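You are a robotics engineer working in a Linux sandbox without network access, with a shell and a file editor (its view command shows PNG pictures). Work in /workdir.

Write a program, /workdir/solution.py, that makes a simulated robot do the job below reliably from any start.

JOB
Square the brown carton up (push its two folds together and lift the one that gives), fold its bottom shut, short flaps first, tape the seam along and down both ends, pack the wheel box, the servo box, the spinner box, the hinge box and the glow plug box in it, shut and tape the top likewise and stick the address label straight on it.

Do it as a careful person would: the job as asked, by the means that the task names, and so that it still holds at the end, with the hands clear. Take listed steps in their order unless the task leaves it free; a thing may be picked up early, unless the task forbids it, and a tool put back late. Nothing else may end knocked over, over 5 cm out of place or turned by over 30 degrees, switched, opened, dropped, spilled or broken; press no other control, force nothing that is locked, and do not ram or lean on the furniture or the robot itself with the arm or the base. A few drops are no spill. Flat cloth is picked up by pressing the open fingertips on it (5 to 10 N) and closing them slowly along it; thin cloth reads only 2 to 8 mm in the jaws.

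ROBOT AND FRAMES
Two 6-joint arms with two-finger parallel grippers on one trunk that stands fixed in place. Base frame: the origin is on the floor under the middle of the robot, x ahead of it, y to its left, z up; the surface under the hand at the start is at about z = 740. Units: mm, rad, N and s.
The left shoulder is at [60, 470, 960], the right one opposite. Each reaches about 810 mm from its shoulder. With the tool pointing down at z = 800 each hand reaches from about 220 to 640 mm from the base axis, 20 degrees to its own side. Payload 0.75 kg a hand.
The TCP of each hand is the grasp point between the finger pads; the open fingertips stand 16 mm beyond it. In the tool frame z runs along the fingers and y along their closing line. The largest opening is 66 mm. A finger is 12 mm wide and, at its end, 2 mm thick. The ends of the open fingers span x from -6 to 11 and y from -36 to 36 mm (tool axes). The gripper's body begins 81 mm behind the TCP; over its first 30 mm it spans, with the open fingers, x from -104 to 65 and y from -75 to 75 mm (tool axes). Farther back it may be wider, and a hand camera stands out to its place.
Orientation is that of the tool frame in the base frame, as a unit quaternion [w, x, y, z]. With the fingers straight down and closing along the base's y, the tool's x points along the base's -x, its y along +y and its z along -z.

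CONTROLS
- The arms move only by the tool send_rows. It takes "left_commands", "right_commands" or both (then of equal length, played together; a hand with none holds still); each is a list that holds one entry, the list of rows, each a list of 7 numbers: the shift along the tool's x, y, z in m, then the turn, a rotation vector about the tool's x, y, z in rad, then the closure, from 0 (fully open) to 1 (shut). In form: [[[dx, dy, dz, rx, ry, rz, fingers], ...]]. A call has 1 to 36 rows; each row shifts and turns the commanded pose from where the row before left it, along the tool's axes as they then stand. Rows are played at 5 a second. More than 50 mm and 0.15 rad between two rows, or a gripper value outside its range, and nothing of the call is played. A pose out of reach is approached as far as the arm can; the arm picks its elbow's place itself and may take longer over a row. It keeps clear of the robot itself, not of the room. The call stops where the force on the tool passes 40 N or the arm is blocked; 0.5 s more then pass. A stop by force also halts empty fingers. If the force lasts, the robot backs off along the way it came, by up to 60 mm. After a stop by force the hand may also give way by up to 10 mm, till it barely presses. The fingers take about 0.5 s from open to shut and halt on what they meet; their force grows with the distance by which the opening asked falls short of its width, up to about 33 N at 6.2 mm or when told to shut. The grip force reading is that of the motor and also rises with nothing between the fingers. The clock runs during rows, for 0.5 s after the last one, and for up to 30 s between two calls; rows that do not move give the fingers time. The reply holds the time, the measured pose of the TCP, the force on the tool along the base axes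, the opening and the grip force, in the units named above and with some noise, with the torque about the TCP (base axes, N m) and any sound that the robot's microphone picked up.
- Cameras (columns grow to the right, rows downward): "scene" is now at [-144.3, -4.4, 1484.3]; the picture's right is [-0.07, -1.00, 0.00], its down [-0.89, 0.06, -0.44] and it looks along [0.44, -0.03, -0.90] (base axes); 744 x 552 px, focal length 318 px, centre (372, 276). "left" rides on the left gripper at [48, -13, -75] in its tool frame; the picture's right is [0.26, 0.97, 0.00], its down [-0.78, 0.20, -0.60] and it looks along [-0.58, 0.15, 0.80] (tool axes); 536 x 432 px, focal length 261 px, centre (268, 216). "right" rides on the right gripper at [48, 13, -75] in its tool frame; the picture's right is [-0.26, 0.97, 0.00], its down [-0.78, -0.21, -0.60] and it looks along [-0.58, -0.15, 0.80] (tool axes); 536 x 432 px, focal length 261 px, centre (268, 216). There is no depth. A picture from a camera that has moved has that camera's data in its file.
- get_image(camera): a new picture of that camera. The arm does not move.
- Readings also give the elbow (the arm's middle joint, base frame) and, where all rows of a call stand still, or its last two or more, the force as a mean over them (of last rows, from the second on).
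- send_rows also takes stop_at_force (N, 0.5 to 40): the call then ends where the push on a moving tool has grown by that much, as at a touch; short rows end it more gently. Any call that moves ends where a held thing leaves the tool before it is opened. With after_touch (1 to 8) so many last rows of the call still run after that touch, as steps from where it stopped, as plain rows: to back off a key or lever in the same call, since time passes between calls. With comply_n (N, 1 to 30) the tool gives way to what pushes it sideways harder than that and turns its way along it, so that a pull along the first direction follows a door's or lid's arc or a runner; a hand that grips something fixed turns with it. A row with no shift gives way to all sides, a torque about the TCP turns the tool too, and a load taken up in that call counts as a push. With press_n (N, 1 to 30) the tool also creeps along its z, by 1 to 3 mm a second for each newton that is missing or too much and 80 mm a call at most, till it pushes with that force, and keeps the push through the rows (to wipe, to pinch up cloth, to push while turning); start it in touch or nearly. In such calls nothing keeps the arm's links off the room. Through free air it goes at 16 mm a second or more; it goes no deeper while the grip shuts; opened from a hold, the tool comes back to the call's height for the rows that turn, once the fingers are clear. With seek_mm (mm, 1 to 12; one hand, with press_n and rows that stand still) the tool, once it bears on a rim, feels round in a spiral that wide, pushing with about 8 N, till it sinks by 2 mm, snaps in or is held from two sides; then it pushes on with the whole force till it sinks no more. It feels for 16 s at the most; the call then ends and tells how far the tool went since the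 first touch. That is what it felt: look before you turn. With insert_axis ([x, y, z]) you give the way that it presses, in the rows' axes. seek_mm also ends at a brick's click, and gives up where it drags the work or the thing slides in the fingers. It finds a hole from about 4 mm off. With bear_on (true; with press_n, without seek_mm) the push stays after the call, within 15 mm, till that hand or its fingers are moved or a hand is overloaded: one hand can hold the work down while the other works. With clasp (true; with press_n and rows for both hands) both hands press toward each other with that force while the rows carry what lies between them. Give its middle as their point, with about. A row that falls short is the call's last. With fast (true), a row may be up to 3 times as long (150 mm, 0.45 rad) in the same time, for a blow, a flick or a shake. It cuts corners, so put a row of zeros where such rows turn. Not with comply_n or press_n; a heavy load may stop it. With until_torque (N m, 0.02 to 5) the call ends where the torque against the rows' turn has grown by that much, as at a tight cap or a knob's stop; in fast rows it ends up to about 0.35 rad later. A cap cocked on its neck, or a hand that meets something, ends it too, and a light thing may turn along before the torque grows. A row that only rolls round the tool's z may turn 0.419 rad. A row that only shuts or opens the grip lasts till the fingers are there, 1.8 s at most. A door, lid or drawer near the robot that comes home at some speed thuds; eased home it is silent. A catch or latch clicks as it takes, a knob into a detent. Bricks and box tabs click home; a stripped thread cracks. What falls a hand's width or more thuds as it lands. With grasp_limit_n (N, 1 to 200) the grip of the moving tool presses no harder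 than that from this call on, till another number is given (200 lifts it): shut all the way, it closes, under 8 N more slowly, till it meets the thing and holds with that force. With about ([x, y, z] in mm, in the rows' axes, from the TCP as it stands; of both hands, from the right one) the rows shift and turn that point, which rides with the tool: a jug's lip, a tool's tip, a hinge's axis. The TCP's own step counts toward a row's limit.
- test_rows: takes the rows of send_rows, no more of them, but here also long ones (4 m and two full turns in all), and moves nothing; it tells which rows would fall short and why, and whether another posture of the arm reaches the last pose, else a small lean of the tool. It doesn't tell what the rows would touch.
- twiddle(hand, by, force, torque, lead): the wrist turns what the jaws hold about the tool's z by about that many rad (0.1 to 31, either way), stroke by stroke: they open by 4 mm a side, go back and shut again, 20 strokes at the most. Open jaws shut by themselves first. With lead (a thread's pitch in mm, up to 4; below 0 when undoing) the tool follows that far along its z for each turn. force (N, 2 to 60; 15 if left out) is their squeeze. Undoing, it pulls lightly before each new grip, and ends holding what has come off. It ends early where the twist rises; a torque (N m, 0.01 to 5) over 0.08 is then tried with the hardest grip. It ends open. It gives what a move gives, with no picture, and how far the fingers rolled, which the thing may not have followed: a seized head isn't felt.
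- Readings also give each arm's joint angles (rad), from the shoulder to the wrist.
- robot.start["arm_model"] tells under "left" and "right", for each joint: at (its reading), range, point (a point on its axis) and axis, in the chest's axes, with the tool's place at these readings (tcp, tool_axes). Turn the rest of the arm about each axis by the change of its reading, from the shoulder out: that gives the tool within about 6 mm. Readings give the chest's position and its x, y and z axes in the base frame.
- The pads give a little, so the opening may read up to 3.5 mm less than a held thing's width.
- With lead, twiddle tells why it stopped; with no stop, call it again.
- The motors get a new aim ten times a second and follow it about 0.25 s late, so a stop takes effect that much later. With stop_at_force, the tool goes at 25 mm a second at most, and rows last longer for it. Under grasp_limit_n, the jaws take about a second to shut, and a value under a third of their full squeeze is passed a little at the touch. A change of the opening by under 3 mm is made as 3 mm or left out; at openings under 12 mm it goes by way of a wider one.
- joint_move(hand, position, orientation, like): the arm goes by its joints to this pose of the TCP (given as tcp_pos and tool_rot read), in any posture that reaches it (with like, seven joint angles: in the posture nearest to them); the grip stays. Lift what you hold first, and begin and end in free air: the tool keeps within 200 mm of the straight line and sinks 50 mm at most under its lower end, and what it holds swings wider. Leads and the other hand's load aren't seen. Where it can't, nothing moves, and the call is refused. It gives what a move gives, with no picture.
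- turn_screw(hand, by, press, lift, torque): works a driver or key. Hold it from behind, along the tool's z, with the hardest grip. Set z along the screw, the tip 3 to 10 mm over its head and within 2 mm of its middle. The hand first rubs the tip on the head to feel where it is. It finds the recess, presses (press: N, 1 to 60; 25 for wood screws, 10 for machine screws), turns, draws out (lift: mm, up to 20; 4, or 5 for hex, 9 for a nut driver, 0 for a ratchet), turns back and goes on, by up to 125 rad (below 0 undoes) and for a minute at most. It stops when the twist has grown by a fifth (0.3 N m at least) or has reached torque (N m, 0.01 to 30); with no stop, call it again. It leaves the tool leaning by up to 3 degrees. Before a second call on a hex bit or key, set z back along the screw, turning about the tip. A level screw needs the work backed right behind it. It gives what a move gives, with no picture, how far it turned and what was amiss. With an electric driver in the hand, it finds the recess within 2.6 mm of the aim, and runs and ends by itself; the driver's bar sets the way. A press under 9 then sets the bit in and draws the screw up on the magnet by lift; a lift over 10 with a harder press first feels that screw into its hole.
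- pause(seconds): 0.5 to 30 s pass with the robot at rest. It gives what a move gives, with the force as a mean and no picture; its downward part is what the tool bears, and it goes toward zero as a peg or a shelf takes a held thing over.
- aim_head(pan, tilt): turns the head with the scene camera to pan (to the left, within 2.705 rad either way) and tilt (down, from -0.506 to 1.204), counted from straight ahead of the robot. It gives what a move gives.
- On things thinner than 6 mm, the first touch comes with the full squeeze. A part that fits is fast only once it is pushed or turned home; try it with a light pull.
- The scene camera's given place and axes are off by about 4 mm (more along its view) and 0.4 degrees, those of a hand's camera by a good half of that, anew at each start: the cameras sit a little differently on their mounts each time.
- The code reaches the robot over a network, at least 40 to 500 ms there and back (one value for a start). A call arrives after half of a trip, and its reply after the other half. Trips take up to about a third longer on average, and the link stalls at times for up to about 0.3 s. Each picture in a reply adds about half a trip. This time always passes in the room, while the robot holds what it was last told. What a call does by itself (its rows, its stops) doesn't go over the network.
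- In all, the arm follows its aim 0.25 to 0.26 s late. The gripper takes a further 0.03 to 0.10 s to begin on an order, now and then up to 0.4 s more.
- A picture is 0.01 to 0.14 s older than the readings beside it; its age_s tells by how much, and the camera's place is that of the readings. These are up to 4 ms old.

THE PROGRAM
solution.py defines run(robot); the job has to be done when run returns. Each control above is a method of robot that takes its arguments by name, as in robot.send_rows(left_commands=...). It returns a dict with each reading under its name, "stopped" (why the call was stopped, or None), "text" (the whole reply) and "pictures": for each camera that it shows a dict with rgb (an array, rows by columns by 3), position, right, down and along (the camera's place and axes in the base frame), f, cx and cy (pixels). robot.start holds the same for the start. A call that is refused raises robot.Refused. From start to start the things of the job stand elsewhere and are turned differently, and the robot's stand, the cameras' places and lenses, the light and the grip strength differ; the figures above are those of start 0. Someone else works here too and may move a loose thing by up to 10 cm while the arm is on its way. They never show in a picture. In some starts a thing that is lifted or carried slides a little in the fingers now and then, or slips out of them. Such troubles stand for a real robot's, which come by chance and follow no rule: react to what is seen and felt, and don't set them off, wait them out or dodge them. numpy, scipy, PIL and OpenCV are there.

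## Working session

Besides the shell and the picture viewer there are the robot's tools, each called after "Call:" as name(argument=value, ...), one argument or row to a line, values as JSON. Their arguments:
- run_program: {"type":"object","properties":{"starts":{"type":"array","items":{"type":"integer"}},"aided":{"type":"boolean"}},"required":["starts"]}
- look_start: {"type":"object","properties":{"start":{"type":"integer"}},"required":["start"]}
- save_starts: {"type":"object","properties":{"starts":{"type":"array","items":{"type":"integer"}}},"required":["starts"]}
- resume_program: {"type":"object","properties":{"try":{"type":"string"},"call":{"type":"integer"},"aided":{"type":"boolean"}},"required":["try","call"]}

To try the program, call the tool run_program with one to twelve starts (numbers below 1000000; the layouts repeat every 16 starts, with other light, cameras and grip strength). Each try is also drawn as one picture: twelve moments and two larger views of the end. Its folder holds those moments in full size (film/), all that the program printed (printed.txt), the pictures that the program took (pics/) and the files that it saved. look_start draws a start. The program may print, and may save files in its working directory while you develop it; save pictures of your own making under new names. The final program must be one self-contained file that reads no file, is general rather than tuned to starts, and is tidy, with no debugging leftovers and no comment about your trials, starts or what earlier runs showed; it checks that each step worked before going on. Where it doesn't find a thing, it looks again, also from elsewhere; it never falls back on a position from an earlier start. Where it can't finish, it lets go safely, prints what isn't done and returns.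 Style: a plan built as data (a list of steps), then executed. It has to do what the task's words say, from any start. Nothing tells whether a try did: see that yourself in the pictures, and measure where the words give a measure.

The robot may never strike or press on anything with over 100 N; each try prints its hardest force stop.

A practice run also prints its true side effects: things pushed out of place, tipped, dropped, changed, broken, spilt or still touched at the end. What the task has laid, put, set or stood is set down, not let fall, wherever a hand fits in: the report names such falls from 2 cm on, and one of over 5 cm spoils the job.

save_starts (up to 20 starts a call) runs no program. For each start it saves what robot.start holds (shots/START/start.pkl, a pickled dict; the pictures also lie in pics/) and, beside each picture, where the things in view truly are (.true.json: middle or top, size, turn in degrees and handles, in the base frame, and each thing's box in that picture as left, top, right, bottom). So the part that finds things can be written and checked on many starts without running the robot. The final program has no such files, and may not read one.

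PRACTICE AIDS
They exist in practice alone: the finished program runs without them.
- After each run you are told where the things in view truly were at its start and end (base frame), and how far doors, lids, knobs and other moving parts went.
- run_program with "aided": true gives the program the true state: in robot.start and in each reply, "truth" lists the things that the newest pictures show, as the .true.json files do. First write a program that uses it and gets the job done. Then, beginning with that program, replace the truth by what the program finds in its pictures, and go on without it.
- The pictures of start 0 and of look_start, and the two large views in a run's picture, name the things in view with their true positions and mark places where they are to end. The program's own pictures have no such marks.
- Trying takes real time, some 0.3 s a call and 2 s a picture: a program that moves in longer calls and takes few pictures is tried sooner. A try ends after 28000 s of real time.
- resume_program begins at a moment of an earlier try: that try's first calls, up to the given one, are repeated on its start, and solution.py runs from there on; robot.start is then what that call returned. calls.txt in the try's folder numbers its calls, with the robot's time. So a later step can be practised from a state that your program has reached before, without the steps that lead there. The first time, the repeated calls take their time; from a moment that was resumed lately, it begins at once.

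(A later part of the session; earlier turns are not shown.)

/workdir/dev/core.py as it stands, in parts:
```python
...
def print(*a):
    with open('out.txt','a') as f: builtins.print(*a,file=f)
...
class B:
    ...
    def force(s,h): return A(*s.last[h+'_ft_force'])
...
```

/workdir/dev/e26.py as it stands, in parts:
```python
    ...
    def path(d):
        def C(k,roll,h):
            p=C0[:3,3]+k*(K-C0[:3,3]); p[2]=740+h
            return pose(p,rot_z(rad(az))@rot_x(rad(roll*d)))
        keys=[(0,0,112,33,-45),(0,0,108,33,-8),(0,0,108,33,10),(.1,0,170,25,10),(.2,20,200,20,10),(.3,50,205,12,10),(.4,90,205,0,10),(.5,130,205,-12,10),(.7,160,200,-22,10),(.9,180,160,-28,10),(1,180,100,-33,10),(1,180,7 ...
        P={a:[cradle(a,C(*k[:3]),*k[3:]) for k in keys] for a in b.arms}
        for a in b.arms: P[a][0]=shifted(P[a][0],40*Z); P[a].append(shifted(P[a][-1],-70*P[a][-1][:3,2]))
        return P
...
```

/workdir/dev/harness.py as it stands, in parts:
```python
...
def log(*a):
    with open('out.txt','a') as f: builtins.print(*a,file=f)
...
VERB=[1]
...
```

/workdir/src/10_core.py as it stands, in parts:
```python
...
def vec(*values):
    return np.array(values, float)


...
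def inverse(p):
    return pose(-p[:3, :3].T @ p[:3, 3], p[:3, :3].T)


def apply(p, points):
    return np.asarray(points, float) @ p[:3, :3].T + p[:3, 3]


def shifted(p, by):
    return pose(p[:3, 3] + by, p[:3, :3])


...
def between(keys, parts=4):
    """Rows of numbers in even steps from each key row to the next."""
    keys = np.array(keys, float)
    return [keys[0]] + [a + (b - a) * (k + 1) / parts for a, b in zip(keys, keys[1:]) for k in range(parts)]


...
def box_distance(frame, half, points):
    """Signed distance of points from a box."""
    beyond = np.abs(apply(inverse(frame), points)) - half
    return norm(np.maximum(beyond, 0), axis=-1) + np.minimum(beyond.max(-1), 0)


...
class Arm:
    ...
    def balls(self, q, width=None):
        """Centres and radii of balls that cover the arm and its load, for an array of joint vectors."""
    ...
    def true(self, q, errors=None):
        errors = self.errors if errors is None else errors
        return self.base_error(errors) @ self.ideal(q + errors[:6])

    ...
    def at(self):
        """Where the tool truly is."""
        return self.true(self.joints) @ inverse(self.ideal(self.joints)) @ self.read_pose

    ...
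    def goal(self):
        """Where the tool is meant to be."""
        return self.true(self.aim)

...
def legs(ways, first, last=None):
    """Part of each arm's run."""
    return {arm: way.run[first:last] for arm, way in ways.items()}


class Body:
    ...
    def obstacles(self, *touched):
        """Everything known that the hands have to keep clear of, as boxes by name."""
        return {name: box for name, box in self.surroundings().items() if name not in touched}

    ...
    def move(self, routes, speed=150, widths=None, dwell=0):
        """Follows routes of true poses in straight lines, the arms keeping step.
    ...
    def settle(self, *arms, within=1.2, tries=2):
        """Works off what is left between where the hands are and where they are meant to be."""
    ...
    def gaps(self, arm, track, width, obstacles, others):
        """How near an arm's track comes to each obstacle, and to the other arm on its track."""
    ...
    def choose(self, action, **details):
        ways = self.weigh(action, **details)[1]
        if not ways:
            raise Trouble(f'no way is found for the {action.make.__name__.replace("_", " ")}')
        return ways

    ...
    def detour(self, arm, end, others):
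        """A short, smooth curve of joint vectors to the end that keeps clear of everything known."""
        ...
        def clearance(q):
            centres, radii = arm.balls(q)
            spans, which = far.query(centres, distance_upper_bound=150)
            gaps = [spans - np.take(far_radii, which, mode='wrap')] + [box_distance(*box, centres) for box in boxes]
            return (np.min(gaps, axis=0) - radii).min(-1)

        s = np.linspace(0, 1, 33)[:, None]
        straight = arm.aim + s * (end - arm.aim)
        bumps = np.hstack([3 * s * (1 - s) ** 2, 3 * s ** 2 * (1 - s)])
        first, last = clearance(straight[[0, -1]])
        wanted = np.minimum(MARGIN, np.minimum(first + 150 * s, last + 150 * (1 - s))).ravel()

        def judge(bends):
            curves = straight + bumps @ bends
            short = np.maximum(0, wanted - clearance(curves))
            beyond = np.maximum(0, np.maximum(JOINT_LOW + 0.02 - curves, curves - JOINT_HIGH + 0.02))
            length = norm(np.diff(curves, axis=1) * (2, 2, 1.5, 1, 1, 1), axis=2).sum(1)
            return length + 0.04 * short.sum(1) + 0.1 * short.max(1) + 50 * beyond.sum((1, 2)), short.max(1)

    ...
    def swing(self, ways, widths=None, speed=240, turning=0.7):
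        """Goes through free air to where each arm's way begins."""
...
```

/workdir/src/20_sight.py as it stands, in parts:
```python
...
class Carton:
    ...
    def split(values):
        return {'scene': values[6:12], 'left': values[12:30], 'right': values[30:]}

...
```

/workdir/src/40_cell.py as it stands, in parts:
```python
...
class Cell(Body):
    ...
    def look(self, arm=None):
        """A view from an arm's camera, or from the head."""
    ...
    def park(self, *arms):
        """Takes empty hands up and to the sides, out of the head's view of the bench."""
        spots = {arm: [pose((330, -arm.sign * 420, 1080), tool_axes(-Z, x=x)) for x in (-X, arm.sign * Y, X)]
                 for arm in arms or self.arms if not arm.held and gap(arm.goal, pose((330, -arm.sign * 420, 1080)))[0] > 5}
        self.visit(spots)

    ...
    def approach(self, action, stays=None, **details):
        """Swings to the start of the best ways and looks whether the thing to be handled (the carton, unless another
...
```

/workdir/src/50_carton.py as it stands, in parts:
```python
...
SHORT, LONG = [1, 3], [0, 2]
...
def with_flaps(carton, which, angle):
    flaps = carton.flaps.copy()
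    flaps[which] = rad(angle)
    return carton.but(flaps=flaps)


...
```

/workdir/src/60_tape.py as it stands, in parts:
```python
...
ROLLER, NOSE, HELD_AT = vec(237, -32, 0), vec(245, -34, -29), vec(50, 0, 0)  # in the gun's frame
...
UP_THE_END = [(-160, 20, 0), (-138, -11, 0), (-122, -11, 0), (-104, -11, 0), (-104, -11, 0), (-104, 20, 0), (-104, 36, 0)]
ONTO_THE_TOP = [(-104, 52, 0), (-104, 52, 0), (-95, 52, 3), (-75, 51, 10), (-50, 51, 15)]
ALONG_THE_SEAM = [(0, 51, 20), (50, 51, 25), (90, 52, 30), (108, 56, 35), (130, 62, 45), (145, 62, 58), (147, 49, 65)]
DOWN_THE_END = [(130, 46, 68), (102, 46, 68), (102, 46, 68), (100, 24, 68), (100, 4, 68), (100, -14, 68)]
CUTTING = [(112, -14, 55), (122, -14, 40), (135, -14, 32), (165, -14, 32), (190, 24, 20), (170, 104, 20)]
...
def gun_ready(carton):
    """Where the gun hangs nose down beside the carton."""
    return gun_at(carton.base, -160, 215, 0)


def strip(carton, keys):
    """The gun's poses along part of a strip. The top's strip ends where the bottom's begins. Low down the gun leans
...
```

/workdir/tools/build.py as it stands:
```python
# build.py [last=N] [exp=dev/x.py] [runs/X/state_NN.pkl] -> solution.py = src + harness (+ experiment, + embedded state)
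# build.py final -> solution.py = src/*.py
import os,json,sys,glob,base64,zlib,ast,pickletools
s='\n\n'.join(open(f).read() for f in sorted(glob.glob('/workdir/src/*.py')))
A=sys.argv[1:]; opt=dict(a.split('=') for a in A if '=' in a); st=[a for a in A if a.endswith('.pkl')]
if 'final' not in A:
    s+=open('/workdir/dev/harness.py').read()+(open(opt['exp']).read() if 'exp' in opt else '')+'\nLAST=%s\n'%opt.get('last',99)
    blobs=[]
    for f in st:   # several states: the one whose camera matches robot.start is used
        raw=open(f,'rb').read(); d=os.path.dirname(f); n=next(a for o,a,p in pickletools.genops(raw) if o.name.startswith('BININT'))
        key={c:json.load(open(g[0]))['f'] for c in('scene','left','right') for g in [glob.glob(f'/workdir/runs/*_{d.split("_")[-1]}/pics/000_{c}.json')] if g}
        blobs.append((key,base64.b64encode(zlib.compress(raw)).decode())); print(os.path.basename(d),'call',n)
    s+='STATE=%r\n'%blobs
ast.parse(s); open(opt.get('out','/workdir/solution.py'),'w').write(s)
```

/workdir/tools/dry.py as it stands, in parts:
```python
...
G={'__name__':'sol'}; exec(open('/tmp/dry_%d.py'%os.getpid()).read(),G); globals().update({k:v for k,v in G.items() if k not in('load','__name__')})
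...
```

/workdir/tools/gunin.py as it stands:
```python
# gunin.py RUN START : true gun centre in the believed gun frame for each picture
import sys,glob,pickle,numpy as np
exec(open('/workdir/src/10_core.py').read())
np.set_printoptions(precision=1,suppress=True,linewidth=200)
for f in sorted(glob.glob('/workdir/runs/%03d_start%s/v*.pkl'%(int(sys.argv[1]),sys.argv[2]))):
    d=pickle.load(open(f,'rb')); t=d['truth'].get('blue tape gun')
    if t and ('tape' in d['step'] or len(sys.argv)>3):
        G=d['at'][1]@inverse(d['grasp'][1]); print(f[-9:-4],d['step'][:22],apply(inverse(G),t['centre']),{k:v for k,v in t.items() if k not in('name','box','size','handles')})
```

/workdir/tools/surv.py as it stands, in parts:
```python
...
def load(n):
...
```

```bash
cd /workdir; M=1 L=1 tools/brief 067 15
```

```text
== 5 fold the short bottom flaps (call 55, 0s, cpu 0)
 way short_fold l {side: 1, lean: 22, deepest: 172} cost 2.0 slack 0.46 q5 0.96 q3 0.98 {other arm: 7}
 way short_fold r {side: -1, lean: 22, deepest: 172} cost 5.1 slack 0.69 q5 0.76 q3 1.11 {other arm: 7}
 m 56 140s l[307 -6 1041] e[1.7 0.2 -1.7] 0.3 F[0 0 -4] w30.0 r[489 -149 1041] e[0.2 -0.3 -1.3] 0.3 F[11 6 3] w30.4
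 look v027s 57 bbf=1 bw=99 fbf=0 lbf=0 lw=80 rbf=0 rtf=0 rw=80 ton[329.0, -174.0, 866.0] -32.0 90 ide[369.0, -108.0, 911.0] -32.0 None
 m 58 145s l[330 420 1080] e[-0.3 -0.7 2.9] 0.7 F[6 0 3] w30.0 r[330 -420 1080] e[-1.2 -1.9 1.4] 0.6 F[6 1 2] w30.4
 look v028s 59 bbf=1 fbf=0 ftf=1 lbf=0 rbf=0 rtf=0 rw=80 ton[329.0, -174.0, 866.0] -32.0 90 ide[369.0, -108.0, 911.0] -32.0 None
 carton bottom up [378 -115] az 149 corner 79 [-1 -0 2 -1] sup 0.90
 way short_fold l {side: 1, lean: 22, deepest: 172} cost 2.4 slack 0.37 q5 0.95 q3 0.77 {other arm: 7}
 way short_fold r {side: -1, lean: 22, deepest: 172} cost 5.2 slack 0.74 q5 0.76 q3 1.09 {other arm: 7}
 m 60 152s l[274 -65 1041] e[-4.3 -1.6 -0.9] 0.2 F[-3 6 -1] w30.0 r[483 -164 1041] e[1.9 -2 -1.9] 0.2 F[-7 -4 -1] w30.4
 look v029s 61 bbf=1 bw=99 fbf=0 lbf=0 lw=80 rbf=0 rtf=0 rw=80 ton[329.0, -174.0, 866.0] -32.0 90 ide[369.0, -108.0, 911.0] -32.0 None
 m 62 158s l[285 -91 879] e[15.5 -0.1 3.6] 2.1 F[15 -13 7] w12.4 r[472 -138 879] e[-11.2 14.3 8.3] 1.5 F[-9 4 12] w12.4
 m 64 168s l[323 -107 1009] e[-0.4 -0.5 -3] 0.3 F[-5 12 -4] w14.5 r[434 -122 1009] e[0.5 -1.3 -1.7] 0.3 F[-1 0 -4] w14.3
 look v030s 65 bbf=0 bw=92 fbf=0 lbf=97 ltf=0 lw=87 rbf=97 rtf=0 ton[337.0, -179.0, 866.0] -29.0 90 ide[373.0, -112.0, 911.0] -29.0 None
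 carton bottom up [375 -113] az 151 corner 85 [-0 92 0 98] sup 0.85
== 6 fold the long bottom flaps (call 65, 168s, cpu 3)
 way long_fold l {facing: 1, tilt: 3, lean: 0} cost 2.4 slack 0.63 q5 0.43 q3 1.33 {}
 way long_fold r {facing: 1, tilt: 3, lean: 0} cost 2.4 slack 0.53 q5 0.41 q3 2.06 {}
 m 66 175s l[426 0 1027] e[0.2 -2.1 -1.3] 0.4 F[7 -7 1] w0.0 r[314 -225 1024] e[-0.1 0.2 3.7] 0.3 F[5 4 1] w0.0
 look v031s 67 bbf=0 btf=1 bw=92 fbf=0 ftf=0 lbf=97 lw=87 rbf=97 ton[337.0, -179.0, 866.0] -29.0 90 ide[373.0, -112.0, 911.0] -29.0 None
 m 68 182s l[376 -84 927] e[3.9 0 6.7] 0.9 F[3 -1 8] w0.0 r[360 -141 932] e[1.2 0.2 5.3] 0.6 F[1 -1 7] w0.0
 m 69 184s l[407 -36 1030] e[-2.5 -2.1 -1.8] 0.4 F[-1 -1 -4] w0.0 r[334 -189 1028] e[0.9 -0.8 1.9] 0.3 F[-1 1 -4] w0.0
 look v032s 70 bbf=45 btf=1 bw=92 fbf=45 ftf=2 lbf=93 lw=87 rbf=91 ton[336.0, -179.0, 866.0] -29.0 90 ide[373.0, -112.0, 911.0] -29.0 None
 carton bottom up [374 -112] az 152 corner 86 [46 90 47 93] sup 0.87
END 70 184s
```

```bash
cd /workdir && M=1 L=1 tools/brief 064 15 4 5 | head -24; grep -n "" runs/067_start15/calls.txt | sed -n 50,60p | cut -c1-200
```

```text
== 4 stand it bottom up (call 45, 113s, cpu 19)
 way lift_by_the_flap r {tilt: 15, lag: 10, swerve: 10, facing: -1} cost 6.6 slack 0.51 q5 0.47 q3 0.67 {}
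 m 46 117s r[410 -13 958] e[-0.4 -1.7 -0.6] 0.8 F[-4 -4 3] w43.9
 m 48 121s r[313 -21 907] e[-0.7 1.7 -2.1] 0.4 F[0 2 2] w43.9
 look v025s 49 bbf=0 bw=95 fbf=0 ftf=0 lbf=0 ltf=0 lw=85 rbf=0 ton[470.0, -11.0, 742.0] -90.0 0 ide[425.0, -11.0, 818.0] -90.0 None
 m 50 123s r[360 -13 895] e[-1.4 -0.6 -1] 0.3 F[-2 -7 2] w43.9
 m 51 125s r[360 -13 895] e[1.3 3.5 8.3] 1.6 F[-2 -3 8] w3.6
 m 52 130s r[432 -34 976] e[-1.5 -1.2 12.8] 1.0 F[-4 -6 -1] w2.3
 m 53 132s r[432 -34 976] e[-1 0.3 12.8] 1.5 F[3 4 3] w36.5
 m 54 134s r[432 -45 1020] e[-0.7 -0.1 6] 0.8 F[-4 -4 -5] w36.3
 look v026s 55 bbf=1 btf=0 bw=95 fbf=0 lbf=0 lw=84 rbf=0 rw=84 ton[338.0, -128.0, 866.0] -44.0 90 ide[392.0, -73.0, 911.0] -44.0 None
 carton bottom up [398 -78] az 136 corner 83 [-1 1 2 -1] sup 0.88
== 5 fold the short bottom flaps (call 55, 134s, cpu 20)
 way first_fold l {facing: -1, ease: 0, lean: 0} cost 3.1 slack 0.64 q5 0.71 q3 1.22 {}
 way first_fold r {facing: 1, ease: 0, lean: 10} cost 2.9 slack 0.39 q5 1.47 q3 0.68 {}
 m 56 142s l[284 32 1018] e[-0.9 -1.2 -0.3] 0.2 F[-2 5 0] w65.7 r[513 -191 1016] e[0.2 -0.8 -2.6] 0.3 F[2 2 2] w65.9
 look v027s 57 bbf=1 bw=95 fbf=0 lbf=0 lw=84 rbf=0 rtf=0 rw=84 ton[338.0, -128.0, 866.0] -44.0 90 ide[392.0, -73.0, 911.0] -44.0 None
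 m 58 144s l[306 12 983] e[-1.4 -0.7 -1.4] 0.2 F[-4 7 -3] w65.7 r[492 -171 981] e[0.3 -0.8 -2.6] 0.4 F[13 4 1] w65.9
 m 59 150s l[323 -5 1013] e[-2.7 -0.6 1.1] 0.3 F[0 -2 -3] w65.7 r[475 -154 1011] e[-0 -0.8 -0.3] 0.2 F[-2 -1 -4] w65.9
 look v028s 60 bbf=1 btf=0 bw=110 fbf=0 lbf=3 rbf=0 rtf=0 rw=69 ton[354.0, -213.0, 873.0] 22.0 92 ide[320.0, -142.0, 914.0] 22.0 None
 m 61 155s l[330 420 1080] e[-0.4 -1.2 4.9] 0.8 F[6 0 2] w65.7 r[330 -420 1080] e[-0 0.8 1.9] 0.4 F[5 1 3] w65.9
 look v029s 62 bbf=1 fbf=0 ftf=0 lbf=3 lw=74 rbf=0 rw=74 ton[362.0, -227.0, 866.0] 11.0 90 ide[348.0, -151.0, 911.0] 11.0 None
 TROUBLE the carton is not to be seen
 look v030s 63 bbf=1 fbf=0 ftf=0 lbf=3 lw=74 rbf=0 rw=74 ton[362.0, -227.0, 866.0] 11.0 90 ide[348.0, -151.0, 911.0] 11.0 None
50:50 123.3 s send_rows
51:51 125.3 s send_rows
52:52 130.4 s send_rows
53:53 132.4 s send_rows
54:54 133.8 s send_rows
55:55 134.4 s get_image
56:56 139.8 s send_rows
57:57 140.2 s get_image
58:58 145.4 s send_rows
59:59 145.8 s get_image
60:60 151.7 s send_rows
```

View /workdir/runs/067_start15/film.png

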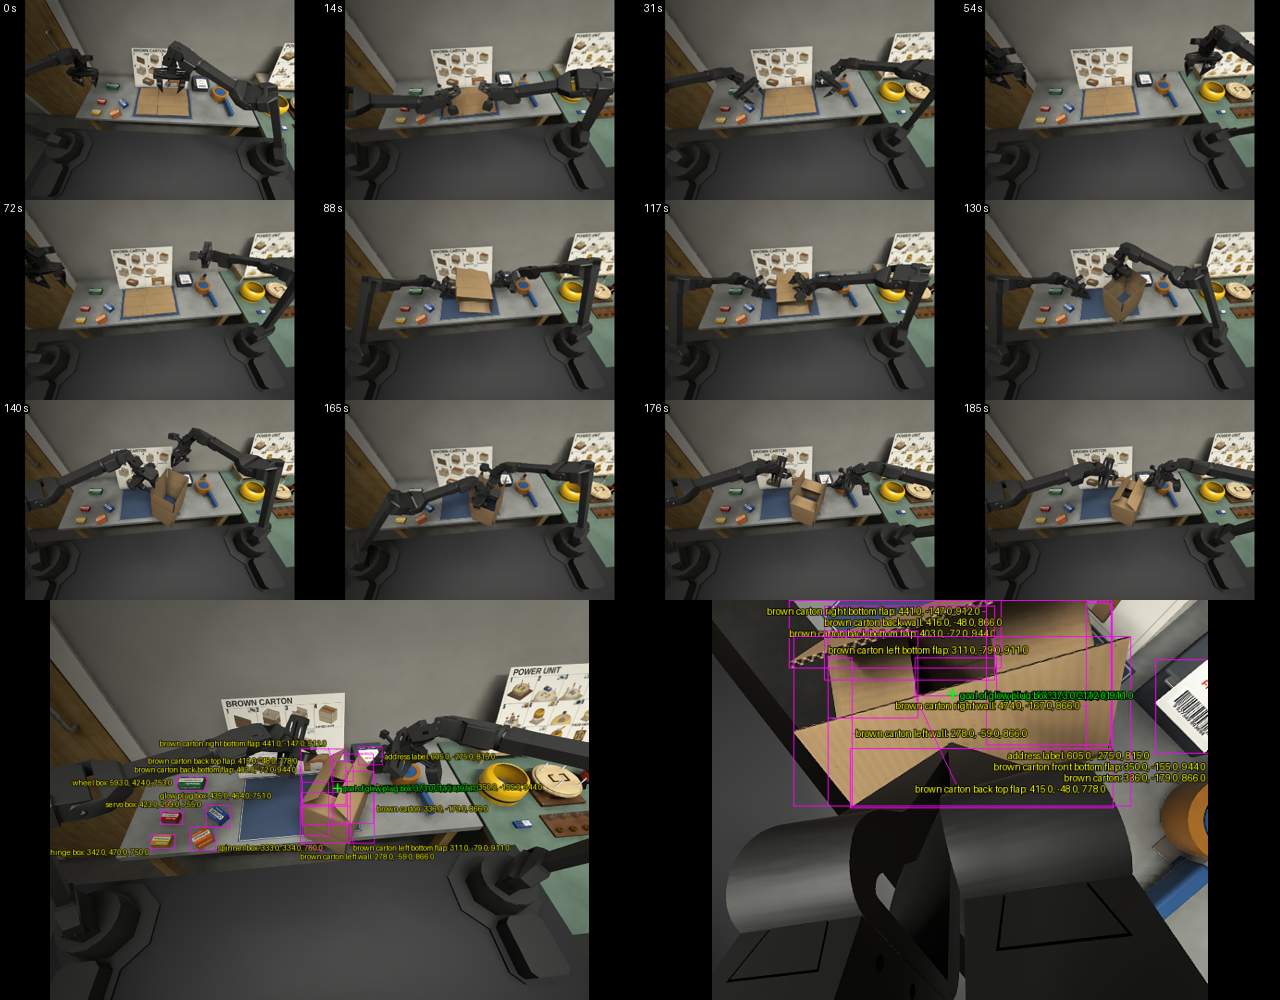

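```bash
cd /workdir && cat > tools/st.py <<'EOF'
# helper: from st import *; c=state('064_start15','05')  -> cell with dry Body (no robot)
import sys,os
_a=sys.argv; sys.argv=['dry']; exec(open('/workdir/tools/dry.py').read().split("if __name__=='__main__'")[0]); sys.argv=_a
def state(run,nn):
    G['register'](); n,number,k,c=pickle.load(open(f'/workdir/runs/{run}/state_{nn}.pkl','rb'))
    class Rb: Refused=KeyError; n=0; t=0; k=0
    c.robot=Rb(); return c
EOF
cat > /tmp/g.py <<'EOF'
exec(open('/workdir/tools/st.py').read())
c=state('064_start15','05'); W=c.choose(short_fold,deepest=172)
a=c.left; print(a.goal[:3,3], c.gaps(a,a.aim[None],None,c.obstacles(),()))
cur=c.detour(a,W[a].track[0],[c.right.aim,W[c.right].track[0]])
for q in cur[::2]: print(a.true(q)[:3,3].round(), round(c.gaps(a,q[None],30,c.obstacles(),())['carton']))
a=c.right; print(a.goal[:3,3])
cur2=c.detour(a,W[a].track[0],cur)
for q in cur2[::2]: print(a.true(q)[:3,3].round(), round(c.gaps(a,q[None],36,c.obstacles(),())['carton']))
print(c.carton.bounds)
EOF
python3 /tmp/g.py; sed -n 215,330p src/20_sight.py
```

```text
[458.  151.4 811.8] {'bench': np.float64(74.26823737184736), 'own stand': np.float64(170.31617588461722), 'own head': np.float64(425.0465874902946), 'leaflet': np.float64(68.61046940948196), 'wall': np.float64(141.5385081299463), 'side table': np.float64(779.5558121610641), 'carton': np.float64(111.03032790446125), 'gun handle': np.float64(562.3718100596062), 'gun head': np.float64(492.10715390001695), 'feeder': np.float64(373.9303999261625), 'label': np.float64(383.6530131132052), 'hinge box': np.float64(201.36320193765116), 'glow plug box': np.float64(166.49956222227638), 'wheel box': np.float64(136.64592913947254), 'servo box': np.float64(54.33010052537966), 'spinner box': np.float64(111.48486349497699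)}
[458. 151. 812.] 102
[462. 143. 847.] 97
[461. 138. 873.] 93
[458. 136. 892.] 88
[452. 135. 904.] 84
[445. 134. 911.] 79
[437. 133. 915.] 73
[428. 132. 916.] 66
[418. 129. 916.] 59
[408. 124. 916.] 50
[398. 116. 917.] 41
[388. 105. 922.] 29
[377.  91. 930.] 17
[364.  72. 944.] 3
[350.  49. 966.] -25
[332.  23. 997.] -13
[ 307.   -6. 1041.] 25
[ 431.9  -44.7 1019.6]
[ 432.  -45. 1020.] 4
[ 436.  -52. 1029.] 14
[ 440.  -60. 1037.] 22
[ 444.  -67. 1042.] 27
[ 449.  -73. 1046.] 32
[ 454.  -79. 1049.] 35
[ 458.  -85. 1050.] 37
[ 463.  -91. 1051.] 37
[ 468.  -96. 1050.] 38
[ 472. -102. 1049.] 37
[ 477. -108. 1048.] 36
[ 481. -114. 1046.] 33
[ 484. -120. 1045.] 31
[ 487. -127. 1043.] 29
[ 488. -133. 1042.] 27
[ 489. -141. 1041.] 26
[ 489. -149. 1041.] 25
(array([[ -0.7,  -0.7,   0. , 396.7],
       [  0.7,  -0.7,   0. , -77.8],
       [  0. ,   0. ,   1. , 866. ],
       [  0. ,   0. ,   0. ,   1. ]]), array([122.9,  78.8, 126. ]))
def fit(pictures, shape, guess, spread, reaches=(8, 5, 3, 3)):
    """Fits the values of a shape to (view, image) pairs. Returns them and the share of its outline borne out."""
    def model(values):
        solids = shape(values)
        return [(view.pose, solids) for view, _ in pictures]

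    sights = [(view, edges_in(image)) for view, image in pictures]
    values, counts = adjust(sights, model, vec(*guess), vec(*spread), reaches)
    return values, counts[:, 0].sum() / max(30, counts[:, 1].sum())


# ---------------------------------------------------------------- the carton
# Its frame lies in the middle of the walls: x along the seam, z toward the flaps that are worked on.

LENGTH, WIDTH, CARD = 220.0, 150.0, 3.5
LONG_HINGE, SHORT_HINGE, FLAP = 51.0, 47.0, 75.0
LYING = np.column_stack([Y, -Z, -X])
FLAT = rad(2)


def carton_shape(corner=PI / 2, upper=(0, 0, 0, 0), lower=(0, 0, 0, 0)):
    """Walls and flaps (on the sides +y, -x, -y, +x), each flap folded inward by its angle."""
    long, short = LENGTH * X, WIDTH * heading(corner)
    corners = np.array([long + short, short - long, -long - short, long - short]) / 2
    slabs = []
    for k in range(4):
        a, b = corners[k], corners[(k + 1) % 4]
        along, hinge = unit(b - a), SHORT_HINGE if k % 2 else LONG_HINGE
        out = vec(along[1], -along[0], 0)
        slabs.append((a - hinge * Z, b - a, 2 * hinge * Z, CARD * out))
        for up, angle in ((Z, upper[k]), (-Z, lower[k])):
            c, s = np.cos(angle), np.sin(angle)
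            slabs.append((a + hinge * up + 2 * along, b - a - 4 * along, FLAP * (c * up - s * out),
                          CARD * (c * out + s * up)))
    slabs = np.array(slabs)
    return slabs[:, :1] + (SIGNS + 1) / 2 @ slabs[:, 1:]


def lying(x, y, yaw, corner):
    """The frame of the carton as it lies on its front wall, bottom flaps toward the robot."""
    return on_bench(x, y, yaw) @ pose((CARD + WIDTH / 2 * np.sin(corner)) * Z, LYING)


def cardlike(view):
    return view.tint(35, 22, 0.08, 0.3) * np.float32(ramp(view.saturation, 0.92, 0.72))


class Carton:
    """A state of the carton: its stance ('lying', 'bottom up' or 'upright'), its place (x, y, yaw), the angle at its
    corners, and how far the flaps at its upper end are folded inward."""

    def __init__(self, stance, plan, corner=PI / 2, flaps=(0, 0, 0, 0)):
        self.stance, self.plan, self.corner, self.flaps = stance, vec(*plan), corner, vec(*flaps)
        self.base = on_bench(*plan)
        height = LONG_HINGE + (1 if stance == 'upright' else FLAP)
        self.frame = lying(*plan, corner) if stance == 'lying' else shifted(self.base, height * Z)
        self.solids = carton_shape(corner, flaps, [PI / 2 if stance == 'upright' else 0] * 4)
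        self.shape = apply(self.frame, self.solids)
        self.support = 0

    def but(self, **changes):
        return Carton(**{'stance': self.stance, 'plan': self.plan, 'corner': self.corner, 'flaps': self.flaps, **changes})

    @property
    def bounds(self):
        return block(self.solids.min((0, 1)), self.solids.max((0, 1)), self.frame)

    def fitted(self, view):
        """The like state that fits a picture best, with the share of its outline that the picture bears out."""
        def state(values):
            return Carton(self.stance, values[:3], values[3], values[4:])

        give = [0.002] * 5 if self.corner <= FLAT else [0.15] + [0.03] * 4 if self.stance == 'lying' else [0.08] + [0.25] * 4
        values, support = fit([(view, cardlike(view))], lambda v: state(v).shape,
                              np.r_[self.plan, self.corner, self.flaps], [15, 15, 0.15] + give, (10, 6, 4, 3))
        found = state(values).but(corner=self.corner) if self.corner <= FLAT else state(values)
        found.support = support
        return found

    def sought(self, view):
        """The same, for a carton that may have been moved."""
        rough, _ = search(view, cv2.blur(cardlike(view), (5, 5)), apply(inverse(self.base), self.shape), self.base,
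                          140, rad(np.arange(-48, 49, 6)), 7)
        return self.but(plan=plan_of(rough)).fitted(view)


def find_carton(view, likely):
    """The carton's state in a picture, given the states that it is likely to be in, or None."""
    found = max((guess.fitted(view) for guess in likely), key=lambda state: state.support)
    if found.support < 0.75:
        found = max([found] + [guess.sought(view) for guess in likely], key=lambda state: state.support)
    return found if found.support > 0.6 else None


# ---------------------------------------------------------------- the mat, by which all cameras are calibrated

MAT_HALF, LINE_HALF = vec(142, 207, 0), vec(140.7, 205.7, 0)
MAT = cuboid(-MAT_HALF, MAT_HALF)[None]
LINE = np.vstack([grid((-1, 1), np.linspace(-0.96, 0.96, 44)), grid(np.linspace(-0.95, 0.95, 30), (-1, 1))])
ARM_ERRORS = np.r_[0.02, 0.015, 0.015, 0.05, 0.04, 0.04, [4] * 3, [0.004] * 3, [2] * 3, [0.003] * 3]
HEAD_ERRORS = vec(4, 4, 7, 0.006, 0.006, 0.006)


def bluish(view):
    return view.tint(215, 40, 0.1, 0.3)


def white_line(view, points, reach):
    """A marker that finds the mat's white line near the points where it is expected."""
    inward = -np.trunc(LINE) @ rot_z(yaw_of(points[1] - points[0]) - PI / 2).T
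    pixels = view.project(points)
    runs = view.project(points + np.cross(inward, Z)) - pixels
    normals = runs[:, ::-1] * (1, -1) / (norm(runs, axis=1, keepdims=True) + 1e-9)
    scale = ((view.project(points + inward) - pixels) * normals).sum(1, keepdims=True)
    normals, beside = normals * np.sign(scale), np.maximum(2, 2.5 * np.abs(scale))
    offsets = np.arange(-reach, reach + 0.1, 0.5)
```

```bash
cd /workdir && cat >> /tmp/g.py <<'EOF'
a=c.left
for w in (None,0,30):
    ce,ra=a.balls(cur[28],w); d=box_distance(*c.carton.bounds,ce)-ra; print(w,a.width,d.min(),d.argmin(),ce[d.argmin()])
print(np.abs(cur-(a.aim+np.linspace(0,1,33)[:,None]*(W[a].track[0]-a.aim))).max())
ce,ra=a.balls(cur[[0,-1]]); 
for k,b in c.obstacles().items(): print(k,(box_distance(*b,ce)-ra).min(1))
EOF
python3 /tmp/g.py | tail -21
```

```text
       [  0. ,   0. ,   0. ,   1. ]]), array([122.9,  78.8, 126. ]))
None 0.0 -17.978429235146393 9 [356.7  51.9 972.3]
0 0.0 -17.978429235146393 9 [356.7  51.9 972.3]
30 0.0 -24.910038943942624 8 [363.8  41.7 954.2]
0.22038980818450593
bench [ 74.3 301.2]
own stand [170.3 203.6]
own head [425.  277.9]
leaflet [ 68.6 357.9]
wall [141.5 348.3]
side table [779.6 650.6]
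carton [111.   29.1]
gun handle [562.4 484.7]
gun head [492.1 444. ]
feeder [373.9 397.3]
label [383.7 385.6]
hinge box [201.4 341.2]
glow plug box [166.5 396.8]
wheel box [136.6 483.7]
servo box [ 54.3 365.5]
spinner box [111.5 315.4]
```

```bash
cd /workdir && cat > /tmp/e.py <<'EOF'
import sys; sys.path.insert(0,'/workdir/tools'); from ed import sub
sub('src/10_core.py',
'''            return (np.min(gaps, axis=0) - radii).min(-1)
''','''            return np.stack([(each - radii).min(-1) for each in gaps], -1)
''',
'''np.minimum(first + 150 * s, last + 150 * (1 - s))).ravel()''','''np.minimum(first + 150 * s, last + 150 * (1 - s)))''',
'''short = np.maximum(0, wanted - clearance(curves))''','''short = np.maximum(0, wanted - clearance(curves)).max(-1)''')
EOF
python3 /tmp/e.py; python3 /tmp/g.py | sed -n 2,18p; (time tools/dryall) 2>&1 | cut -c1-200 | tail -70
```

```text
[458. 151. 812.] 102
[451. 129. 841.] 80
[449. 115. 870.] 67
[449. 108. 896.] 62
[453. 105. 921.] 63
[458. 106. 945.] 69
[464. 110. 966.] 76
[469. 114. 985.] 83
[ 473.  118. 1003.] 90
[ 475.  120. 1017.] 94
[ 473.  118. 1030.] 95
[ 467.  112. 1039.] 90
[ 455.  100. 1045.] 78
[ 435.   81. 1049.] 58
[ 406.   56. 1049.] 37
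[ 364.   26. 1047.] 31
[ 307.   -6. 1041.] 25
##### 0 mat (365, -185) gun [ 312. -686. 0.2]
 sim 593s cpu 14s
##### 1 mat (415, -85) gun [ 375. -579. 0.2]
 sim 559s cpu 13s
##### 2 mat (415, -85) gun [ 362. -543. 0.1]
 sim 562s cpu 16s
##### 3 mat (465, -35) gun [ 412. -493. 0.1]
 sim 558s cpu 13s
##### 4 mat (465, -135) gun [ 471. -616. 0.1]
 sim 619s cpu 22s
##### 5 mat (415, -135) gun [ 351. -636. 0.1]
 sim 568s cpu 14s
##### 6 mat (465, -185) gun [ 447. -647. -0.2]
15 way carrying_aside l {quarter: 0, pitch: 40, skew: 18, roll: -14, spot: ([538., 233., 2.])} cost 11.9 slack 0.12 q5 0.54 q3 0.89 {}
 sim 607s cpu 15s
##### 7 mat (415, -35) gun [ 362. -493. 0.1]
 sim 543s cpu 13s
##### 8 mat (415, -35) gun [ 413. -532. 0.1]
 sim 588s cpu 23s
##### 9 mat (415, -35) gun [ 384. -546. 0.2]
16 way grasp_of_a_box l {quarter: 2} cost 9.3 slack 0.42 q5 0.71 q3 1.37 {wall: -4}
 sim 559s cpu 15s
##### 10 mat (515, -135) gun [ 473. -575. -0.]
2 way push_on_the_folds r {facing: 1, skew: -15, offset: -34} cost 9.6 slack 0.52 q5 0.73 q3 1.84 {label: -2}
3 way push_on_the_folds r {facing: 1, skew: -15, offset: -34} cost 9.6 slack 0.52 q5 0.73 q3 1.84 {label: -2}
14 way grasp_of_a_box l {quarter: 0} cost 9.4 slack 0.31 q5 1.24 q3 0.97 {carton: -10}
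23 way work_with_the_label r {side: 1, facing: 1, tilt: 28, swerve: -15} cost 9.4 slack 0.19 q5 0.39 q3 1.18 {}
 sim 607s cpu 14s
##### 11 mat (415, -85) gun [ 362. -543. 0.1]
 sim 570s cpu 14s
##### 12 mat (515, -85) gun [ 466. -527. 0.]
15 way carrying_aside l {quarter: 0, pitch: 30, skew: -18, roll: 14, spot: ([588., 377., -2.])} cost 9.9 slack 0.12 q5 0.78 q3 0.82 {}
23 way work_with_the_label r {side: 1, facing: 1, tilt: 28, swerve: -15} cost 10.0 slack 0.19 q5 0.32 q3 1.18 {}
 sim 611s cpu 13s
##### 13 mat (415, -85) gun [ 362. -543. 0.1]
 sim 556s cpu 13s
##### 14 mat (515, -35) gun [ 468. -486. 0.1]
23 way work_with_the_label r {side: 1, facing: 1, tilt: 28, swerve: -15} cost 10.2 slack 0.19 q5 0.32 q3 1.18 {}
 sim 567s cpu 13s
##### 15 mat (465, 15) gun [ 412. -443. 0.1]
 sim 537s cpu 13s

real	2m2.472s
user	3m58.768s
sys	0m0.871s
```

```bash
cd /workdir && M=1 W=190 tools/brief 064 1 8 8 | head -40; M=1 W=190 tools/brief 064 9 8 8 | head -24; python3 tools/gunin.py 064 1; python3 tools/gunin.py 064 9
```

```text
== 8 tape the bottom (call 101, 250s, cpu 26)
 way hold_on_both_flaps l {tilt: 42, facing: 1} cost 2.8 slack 0.46 q5 0.42 q3 1.45 {}
 m 102 258s l[342 -39 995] e[-0 0.2 -2.1] 0.5 F[0 0 2] w66.0
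 m 104 262s l[342 -39 909] e[-0.8 -5.4 22.2] 2.7 F[-4 3 16] w65.1
 m 105 263s r[519 -221 1150] e[4.1 -0.6 -8.5] 1.2 F[-4 0 -6] w21.6
 m 106 264s r[519 -221 1082] e[0.9 -1.9 -8.1] 1.1 F[2 0 0] w21.6
 m 107 265s r[519 -221 1082] e[1.2 0.4 -5.2] 0.5 F[-2 0 -8] w21.6
 m 108 266s r[519 -221 1082] e[0.5 0.9 -4.7] 0.7 F[0 1 -7] w21.6
 TEXT 109 [heard: rip]
 m 109 271s r[481 -180 1098] e[4.4 -4.6 -7.4] 3.0 F[3 -2 -9] w21.9
 TEXT 110 [heard: rip, rip]
 m 110 276s r[408 -103 1114] e[1.2 -1.4 6.4] 1.4 F[-3 -6 -1] w24.3
 m 111 277s l[342 -19 969] e[0.4 -1.1 -2.3] 0.3 F[0 -1 -4] w66.0
 way hold_beside_the_seam l {lean: 0.6} cost 1.6 slack 0.55 q5 1.00 q3 1.19 {}
 TEXT 112 [heard: rip]
 m 112 280s l[441 -24 1059] e[1 1.2 -2] 0.6 F[-4 5 1] w0.0
 m 114 284s l[403 -13 980] e[0.9 0.9 -0.2] 0.4 F[-8 6 0] w0.0
 m 115 286s l[403 -13 914] e[-0.3 -2.6 14.9] 1.6 F[1 2 13] w0.0
 TEXT 116 [heard: rip, rip, rip, rip]
 TEXT 117 [heard: snap, rip]
 m 118 305s r[232 84 1085] e[-0.7 -0.6 -10.5] 1.5 F[-1 1 -9] w21.9
 m 119 307s l[403 -13 980] e[-1 -0.9 -4.8] 0.5 F[0 -1 -4] w0.0
 m 120 311s l[586 101 1166] e[0.6 0.3 -2.6] 0.4 F[7 -4 -1] w0.0
 m 122 317s l[330 420 1080] e[1.6 -0.2 2.9] 0.6 F[6 -2 2] w0.0
 TEXT 123 [heard: snap]
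 m 123 318s r[245 69 1165] e[0.3 1.4 -8.8] 1.5 F[0 0 -9] w21.9
 m 124 322s r[519 -221 1150] e[-1.4 1.6 -3.7] 0.3 F[-7 -3 -9] w21.9
 carton bottom up [384 -84] az 133 corner 86 [91 91 95 94] sup 0.90
 CHECK FAILED tape the bottom
 way hold_on_both_flaps l {tilt: 42, facing: 1} cost 3.1 slack 0.43 q5 0.41 q3 1.46 {}
 m 127 330s l[342 -38 995] e[0.7 -0.4 -1.5] 0.5 F[-3 6 0] w66.0
 m 129 333s l[342 -38 909] e[0.4 -4.8 22.1] 2.5 F[-2 4 17] w66.0
 m 130 334s r[517 -223 1151] e[1.6 1.9 -6.8] 0.7 F[10 3 -1] w21.9
 m 131 335s r[517 -223 1082] e[0.2 1 -0.3] 0.5 F[0 1 0] w21.9
 TEXT 132 [heard: rip]
 m 132 340s r[480 -181 1098] e[4.4 -5.4 -6.1] 3.2 F[4 -3 -10] w21.9
 TEXT 133 [heard: rip, rip]
 m 133 344s r[408 -103 1114] e[2.5 -2.8 8.5] 2.3 F[-2 -6 1] w24.6
 m 134 346s l[342 -18 969] e[-0.9 0.4 -1] 0.1 F[1 -3 -3] w66.0
 way hold_beside_the_seam l {lean: 0.6} cost 1.7 slack 0.55 q5 1.02 q3 1.17 {}
== 8 tape the bottom (call 102, 242s, cpu 28)
 way hold_on_both_flaps l {tilt: 50, facing: 1} cost 1.9 slack 0.67 q5 0.46 q3 1.59 {}
 m 103 245s l[395 -96 1147] e[0.9 -0.7 -3.7] 0.5 F[6 -6 -2] w65.9
 m 105 248s l[341 -31 994] e[2.7 0.4 0] 0.3 F[1 0 1] w65.9
 m 107 251s l[341 -31 908] e[2.1 -5.5 20.2] 2.3 F[1 -3 14] w65.9
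 m 108 252s r[539 -194 1150] e[1 1.9 -10.8] 0.9 F[-4 -1 -6] w21.8
 m 109 253s r[539 -194 1082] e[-1 0.3 -9.9] 1.1 F[1 0 0] w21.8
 m 110 254s r[539 -194 1082] e[-0.8 0.6 -9.7] 1.0 F[2 1 -7] w21.8
 m 111 255s r[539 -194 1082] e[0.9 0.8 -2.7] 0.3 F[1 1 -9] w21.8
 TEXT 112 [heard: rip, rip]
 m 112 260s r[496 -157 1098] e[6 -4.4 -3.1] 2.9 F[4 -2 -9] w21.8
 TEXT 113 [heard: rip, rip, rip]
 m 113 264s r[415 -89 1114] e[-0.9 0.2 11.8] 1.7 F[6 5 3] w21.8
 m 114 266s l[341 -11 968] e[0.1 0.2 -1.4] 0.1 F[2 -6 -2] w65.9
 way hold_beside_the_seam l {lean: 0.6} cost 1.4 slack 0.64 q5 0.81 q3 1.35 {}
 m 115 268s l[357 -45 996] e[-1.9 0.6 -1.5] 0.3 F[-1 3 0] w0.0
 m 117 271s l[400 0 980] e[0.2 -1.3 -2.3] 0.3 F[-7 6 0] w0.0
 m 118 273s l[400 0 914] e[2.2 -2 13.3] 1.5 F[1 1 12] w0.0
 TEXT 119 [heard: rip, rip, rip, rip]
 TEXT 120 [heard: rip]
 m 121 293s r[219 77 1085] e[-3.5 1.9 -6.6] 1.1 F[0 2 -7] w21.8
 m 122 294s l[400 0 980] e[0.2 2.2 -1.7] 0.5 F[0 1 -3] w0.0
 m 123 297s l[330 420 1080] e[0.1 -0.6 2.9] 0.7 F[5 -1 2] w0.0
 TEXT 124 [heard: snap]
v037r take the tape gun for  [ 22.5 -26.4 158.9] {'centre': [463.0, -544.0, 769.0], 'yaw': 11.0, 'tilt': 0, 'foot_top_z': [740.0, 798.0]}
v038s take the tape gun for  [ 22.5 -26.4 158.9] {'centre': [463.0, -544.0, 769.0], 'yaw': 11.0, 'tilt': 0, 'foot_top_z': [740.0, 798.0]}
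v039s tape the bottom [94.3 17.4  0.7] {'centre': [530.0, -238.0, 1089.0], 'yaw': -136.0, 'tilt': 88, 'foot_top_z': [935.0, 1244.0]}
v040s tape the bottom [98.4 14.7 -0.3] {'centre': [525.0, -233.0, 1090.0], 'yaw': 131.0, 'tilt': 90, 'foot_top_z': [935.0, 1245.0]}
v041s tape the bottom [98.4 15.4 -1.1] {'centre': [526.0, -233.0, 1090.0], 'yaw': 130.0, 'tilt': 90, 'foot_top_z': [935.0, 1245.0]}
v042s tape the bottom [98.3 15.2 -0. ] {'centre': [526.0, -233.0, 1091.0], 'yaw': 129.0, 'tilt': 90, 'foot_top_z': [936.0, 1246.0]}
v043s tape the bottom [103.8  15.4  -1.2] {'centre': [525.0, -236.0, 1085.0], 'yaw': 109.0, 'tilt': 91, 'foot_top_z': [930.0, 1241.0]}
v044s tape the bottom [102.8  15.4  -1.2] {'centre': [525.0, -236.0, 1086.0], 'yaw': 109.0, 'tilt': 91, 'foot_top_z': [930.0, 1241.0]}
v045s put the tape gun back  [-137.2 -135.2  317.4] {'centre': [474.0, -549.0, 769.0], 'yaw': 11.0, 'tilt': 0, 'foot_top_z': [740.0, 798.0]}
v089s take the tape gun for  [-139.8 -130.9  314.1] {'centre': [474.0, -549.0, 769.0], 'yaw': 11.0, 'tilt': 0, 'foot_top_z': [740.0, 798.0]}
v090r take the tape gun for  [  8.7 -35.3 158.4] {'centre': [474.0, -549.0, 769.0], 'yaw': 11.0, 'tilt': 0, 'foot_top_z': [740.0, 798.0]}
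v091s tape the top [92.4 16.6  3.3] {'centre': [520.0, -242.0, 1092.0], 'yaw': -154.0, 'tilt': 88, 'foot_top_z': [937.0, 1247.0]}
v092s tape the top [96.9 14.9  0.1] {'centre': [519.0, -239.0, 1092.0], 'yaw': 72.0, 'tilt': 93, 'foot_top_z': [936.0, 1248.0]}
v093s tape the top [96.9 14.9  0.1] {'centre': [519.0, -239.0, 1092.0], 'yaw': 72.0, 'tilt': 93, 'foot_top_z': [936.0, 1248.0]}
v095s put the tape gun back  [ -36.3 -256.5  312.6] {'centre': [368.0, -675.0, 769.0], 'yaw': 8.0, 'tilt': 0, 'foot_top_z': [740.0, 798.0]}
v037r take the tape gun for  [ 25.6 -24.3 161.3] {'centre': [471.0, -507.0, 769.0], 'yaw': 14.0, 'tilt': 0, 'foot_top_z': [740.0, 798.0]}
v038s tape the bottom [92.7 20.8 -3. ] {'centre': [554.0, -206.0, 1088.0], 'yaw': -138.0, 'tilt': 87, 'foot_top_z': [933.0, 1244.0]}
v039s tape the bottom [96.  19.1 -5.1] {'centre': [553.0, -203.0, 1098.0], 'yaw': 138.0, 'tilt': 90, 'foot_top_z': [943.0, 1254.0]}
v040s tape the bottom [96.  19.1 -5.1] {'centre': [553.0, -203.0, 1098.0], 'yaw': 137.0, 'tilt': 90, 'foot_top_z': [943.0, 1254.0]}
v041s put the tape gun back  [-137.5 -104.   318.1] {'centre': [480.0, -509.0, 769.0], 'yaw': 14.0, 'tilt': 0, 'foot_top_z': [740.0, 798.0]}
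v077r take the tape gun for  [ -2.2 -36.2 161.1] {'centre': [480.0, -509.0, 769.0], 'yaw': 14.0, 'tilt': 0, 'foot_top_z': [740.0, 798.0]}
v078s tape the top [93.9 21.  -3.2] {'centre': [554.0, -210.0, 1088.0], 'yaw': -179.0, 'tilt': 89, 'foot_top_z': [933.0, 1243.0]}
v079s tape the top [95.4 18.4 -3.3] {'centre': [556.0, -213.0, 1095.0], 'yaw': 149.0, 'tilt': 90, 'foot_top_z': [939.0, 1250.0]}
v080s tape the top [95.4 18.4 -3.3] {'centre': [556.0, -213.0, 1095.0], 'yaw': 149.0, 'tilt': 90, 'foot_top_z': [939.0, 1250.0]}
v081s tape the top [96.8 18.7 -3. ] {'centre': [557.0, -213.0, 1095.0], 'yaw': 146.0, 'tilt': 90, 'foot_top_z': [940.0, 1251.0]}
v082s tape the top [99.3 18.2 -5. ] {'centre': [554.0, -214.0, 1092.0], 'yaw': 103.0, 'tilt': 91, 'foot_top_z': [936.0, 1249.0]}
v083s tape the top [99.3 18.2 -5. ] {'centre': [554.0, -214.0, 1092.0], 'yaw': 103.0, 'tilt': 92, 'foot_top_z': [936.0, 1249.0]}
v084s tape the top [99.4 18.7 -4.7] {'centre': [555.0, -214.0, 1093.0], 'yaw': 99.0, 'tilt': 92, 'foot_top_z': [937.0, 1250.0]}
v085s tape the top [103.7  18.9  -3.8] {'centre': [555.0, -214.0, 1085.0], 'yaw': 82.0, 'tilt': 92, 'foot_top_z': [928.0, 1241.0]}
v086s tape the top [103.7  18.9  -3.8] {'centre': [555.0, -214.0, 1085.0], 'yaw': 82.0, 'tilt': 92, 'foot_top_z': [928.0, 1241.0]}
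```

```bash
cd /workdir && cat > dev/x6.py <<'EOF'
def roller_now(cell):
    g=inverse(cell.carton.frame)@cell.right.at@inverse(cell.right.grasp); return apply(g,ROLLER).round()
def tape_start(cell):
    left,right=cell.arms
    def roll(keys, speed=35):
        cell.move({right: [gun @ right.grasp for gun in strip(cell.carton, keys)]}, speed)
    holding = cell.approach(hold_on_both_flaps)
    cell.move(legs(holding, 1), speed=50)
    cell.carton = with_flaps(cell.carton, LONG, 90)
    cell.move({right: gun_ready(cell.carton) @ right.grasp})
    roll(UP_THE_END[:1], 120)
    cell.settle(right)
    roll(UP_THE_END[1:], [70] + [35] * 5)
    roll(ONTO_THE_TOP)
    cell.move({left: shifted(left.goal, vec(0, 20, 60))})
    holding = cell.choose(hold_beside_the_seam)
    cell.swing(holding, {left: 0})
    cell.move(legs(holding, 1), speed=50)
    return roll,holding
def experiment(cell,number):
    roll,holding=tape_start(cell); VERB[0]=0
    roll(ALONG_THE_SEAM[:2],45)
    keys=between(ALONG_THE_SEAM[1:]+DOWN_THE_END+CUTTING[:-1],2)[1:]
    for k in keys:
        roll([tuple(k)],45); log('key',k,'roller',roller_now(cell),'F',cell.right.force.round(),'w',cell.right.width)
        if k[2]>=30 and k[1]>30: cell.look(); t=cell.robot.truth.get('blue tape gun'); log('   ',t and {a:b for a,b in t.items() if a in('centre','yaw','tilt','handles','foot_top_z')})
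    cell.move(legs(holding, 0, 1)); cell.park(cell.left)
    for k in between(CUTTING[-2:],4)[1:]: roll([tuple(k)],100); log('key',k)
    cell.move({cell.right: gun_ready(cell.carton) @ cell.right.grasp}); cell.look(); log([n for n in cell.robot.truth])
EOF
python3 tools/build.py exp=dev/x6.py runs/064_start1/state_08.pkl
```

```text
064_start1 call 101
```

Call:
resume_program(
  try="064_start1",
  call=101,
  aided=true,
)

```text
start 1: the program ran to its end; ended at 355 s after 73 calls; force stops 0; side effects: sc gun is still touched; picture: runs/068_start1/film.png
truly, at the start (base frame, mm): brown carton middle [390.0, -51.0, 742.0], turned -84.0 degrees; wheel box middle [320.0, 283.0, 753.0], turned -15.0 degrees; brown carton inside top [345.0, -56.0, 818.0], turned -84.0 degrees; servo box middle [311.0, 160.0, 755.0], turned -8.0 degrees; spinner box middle [396.0, 377.0, 760.0], turned -131.0 degrees; hinge box middle [572.0, 258.0, 750.0], turned -97.0 degrees; glow plug box middle [588.0, 356.0, 751.0], turned 1.0 degrees; address label middle [580.0, -358.0, 815.0], turned -95.0 degrees; brown carton left bottom flap middle [301.0, -25.0, 748.0], turned to 0.0 degrees (shut 90.0, open 0.0); brown carton front bottom flap middle [301.0, -61.0, 742.0], turned to 0.0 degrees (shut 90.0, open 0.0); brown carton left wall middle [386.0, -16.0, 748.0], turned to 2.0 degrees (shut 90.0, open 0.0); brown carton back bottom flap middle [318.0, -210.0, 751.0], turned to 0.0 degrees (shut 90.0, open 0.0); brown carton back wall middle [406.0, -200.0, 751.0], turned to 178.0 degrees (shut 90.0, open 0.0); brown carton left top flap middle [470.0, -7.0, 748.0], turned to 0.0 degrees (shut 90.0, open 0.0); brown carton front top flap middle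 [478.0, -41.0, 742.0], turned to 0.0 degrees (shut 90.0, open 0.0); carton leaflet middle [627.0, -65.0, 885.0], turned -90.0 degrees
truly, at the end (base frame, mm): brown carton middle [321.0, -134.0, 866.0], turned -47.0 degrees; wheel box middle [320.0, 283.0, 753.0], turned -15.0 degrees; brown carton inside top [378.0, -82.0, 911.0], turned -47.0 degrees; servo box middle [418.0, 220.0, 755.0], turned 13.0 degrees; spinner box middle [396.0, 377.0, 760.0], turned -131.0 degrees; hinge box middle [572.0, 258.0, 750.0], turned -97.0 degrees; glow plug box middle [588.0, 356.0, 751.0], turned 1.0 degrees; address label middle [580.0, -358.0, 815.0], turned -95.0 degrees; blue tape gun middle [525.0, -235.0, 1092.0], turned 143.0 degrees; brown carton back bottom flap middle [411.0, -61.0, 917.0], turned to 90.3 degrees (shut 90.0, open 0.0); brown carton front bottom flap middle [350.0, -108.0, 917.0], turned to 89.7 degrees (shut 90.0, open 0.0); brown carton back wall middle [439.0, -35.0, 866.0], turned to 92.5 degrees (shut 90.0, open 0.0); brown carton left bottom flap middle [329.0, -31.0, 913.0], turned to 90.3 degrees (shut 90.0, open 0.0); carton leaflet middle [627.0, -65.0, 885.0], turned -90.0 degrees; label feeder middle [606.0, -360.0, 777.0], turned -95.0 degrees; brown carton left wall middle [305.0, -2.0, 866.0], turned to 87.5 degrees (shut 90.0, open 0.0)
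truly, parts that move: brown carton left bottom flap turns from 90 (shut) to 0 (open) degrees: 0 at the start, -0.5 to 151.2 on the way, 90.3 at the end; brown carton front bottom flap turns from 90 (shut) to 0 (open) degrees: 0 at the start, -1.5 to 90 on the way, 89.7 at the end; brown carton left wall turns from 90 (shut) to 0 (open) degrees: 2 at the start, 2 to 135 on the way, 87.5 at the end; brown carton back bottom flap turns from 90 (shut) to 0 (open) degrees: 0 at the start, -3.6 to 90.3 on the way, 90.3 at the end; brown carton back wall turns from 90 (shut) to 0 (open) degrees: 178 at the start, 45 to 178 on the way, 92.5 at the end; brown carton left top flap turns from 90 (shut) to 0 (open) degrees: 0 at the start, 0 to 0.4 on the way, 0.4 at the end; brown carton front top flap turns from 90 (shut) to 0 (open) degrees: 0 at the start, -1.2 to 3.9 on the way, 1.1 at the end; brown carton back top flap turns from 90 (shut) to 0 (open) degrees: 0 at the start, 0 to 5.9 on the way, 1.2 at the end
```

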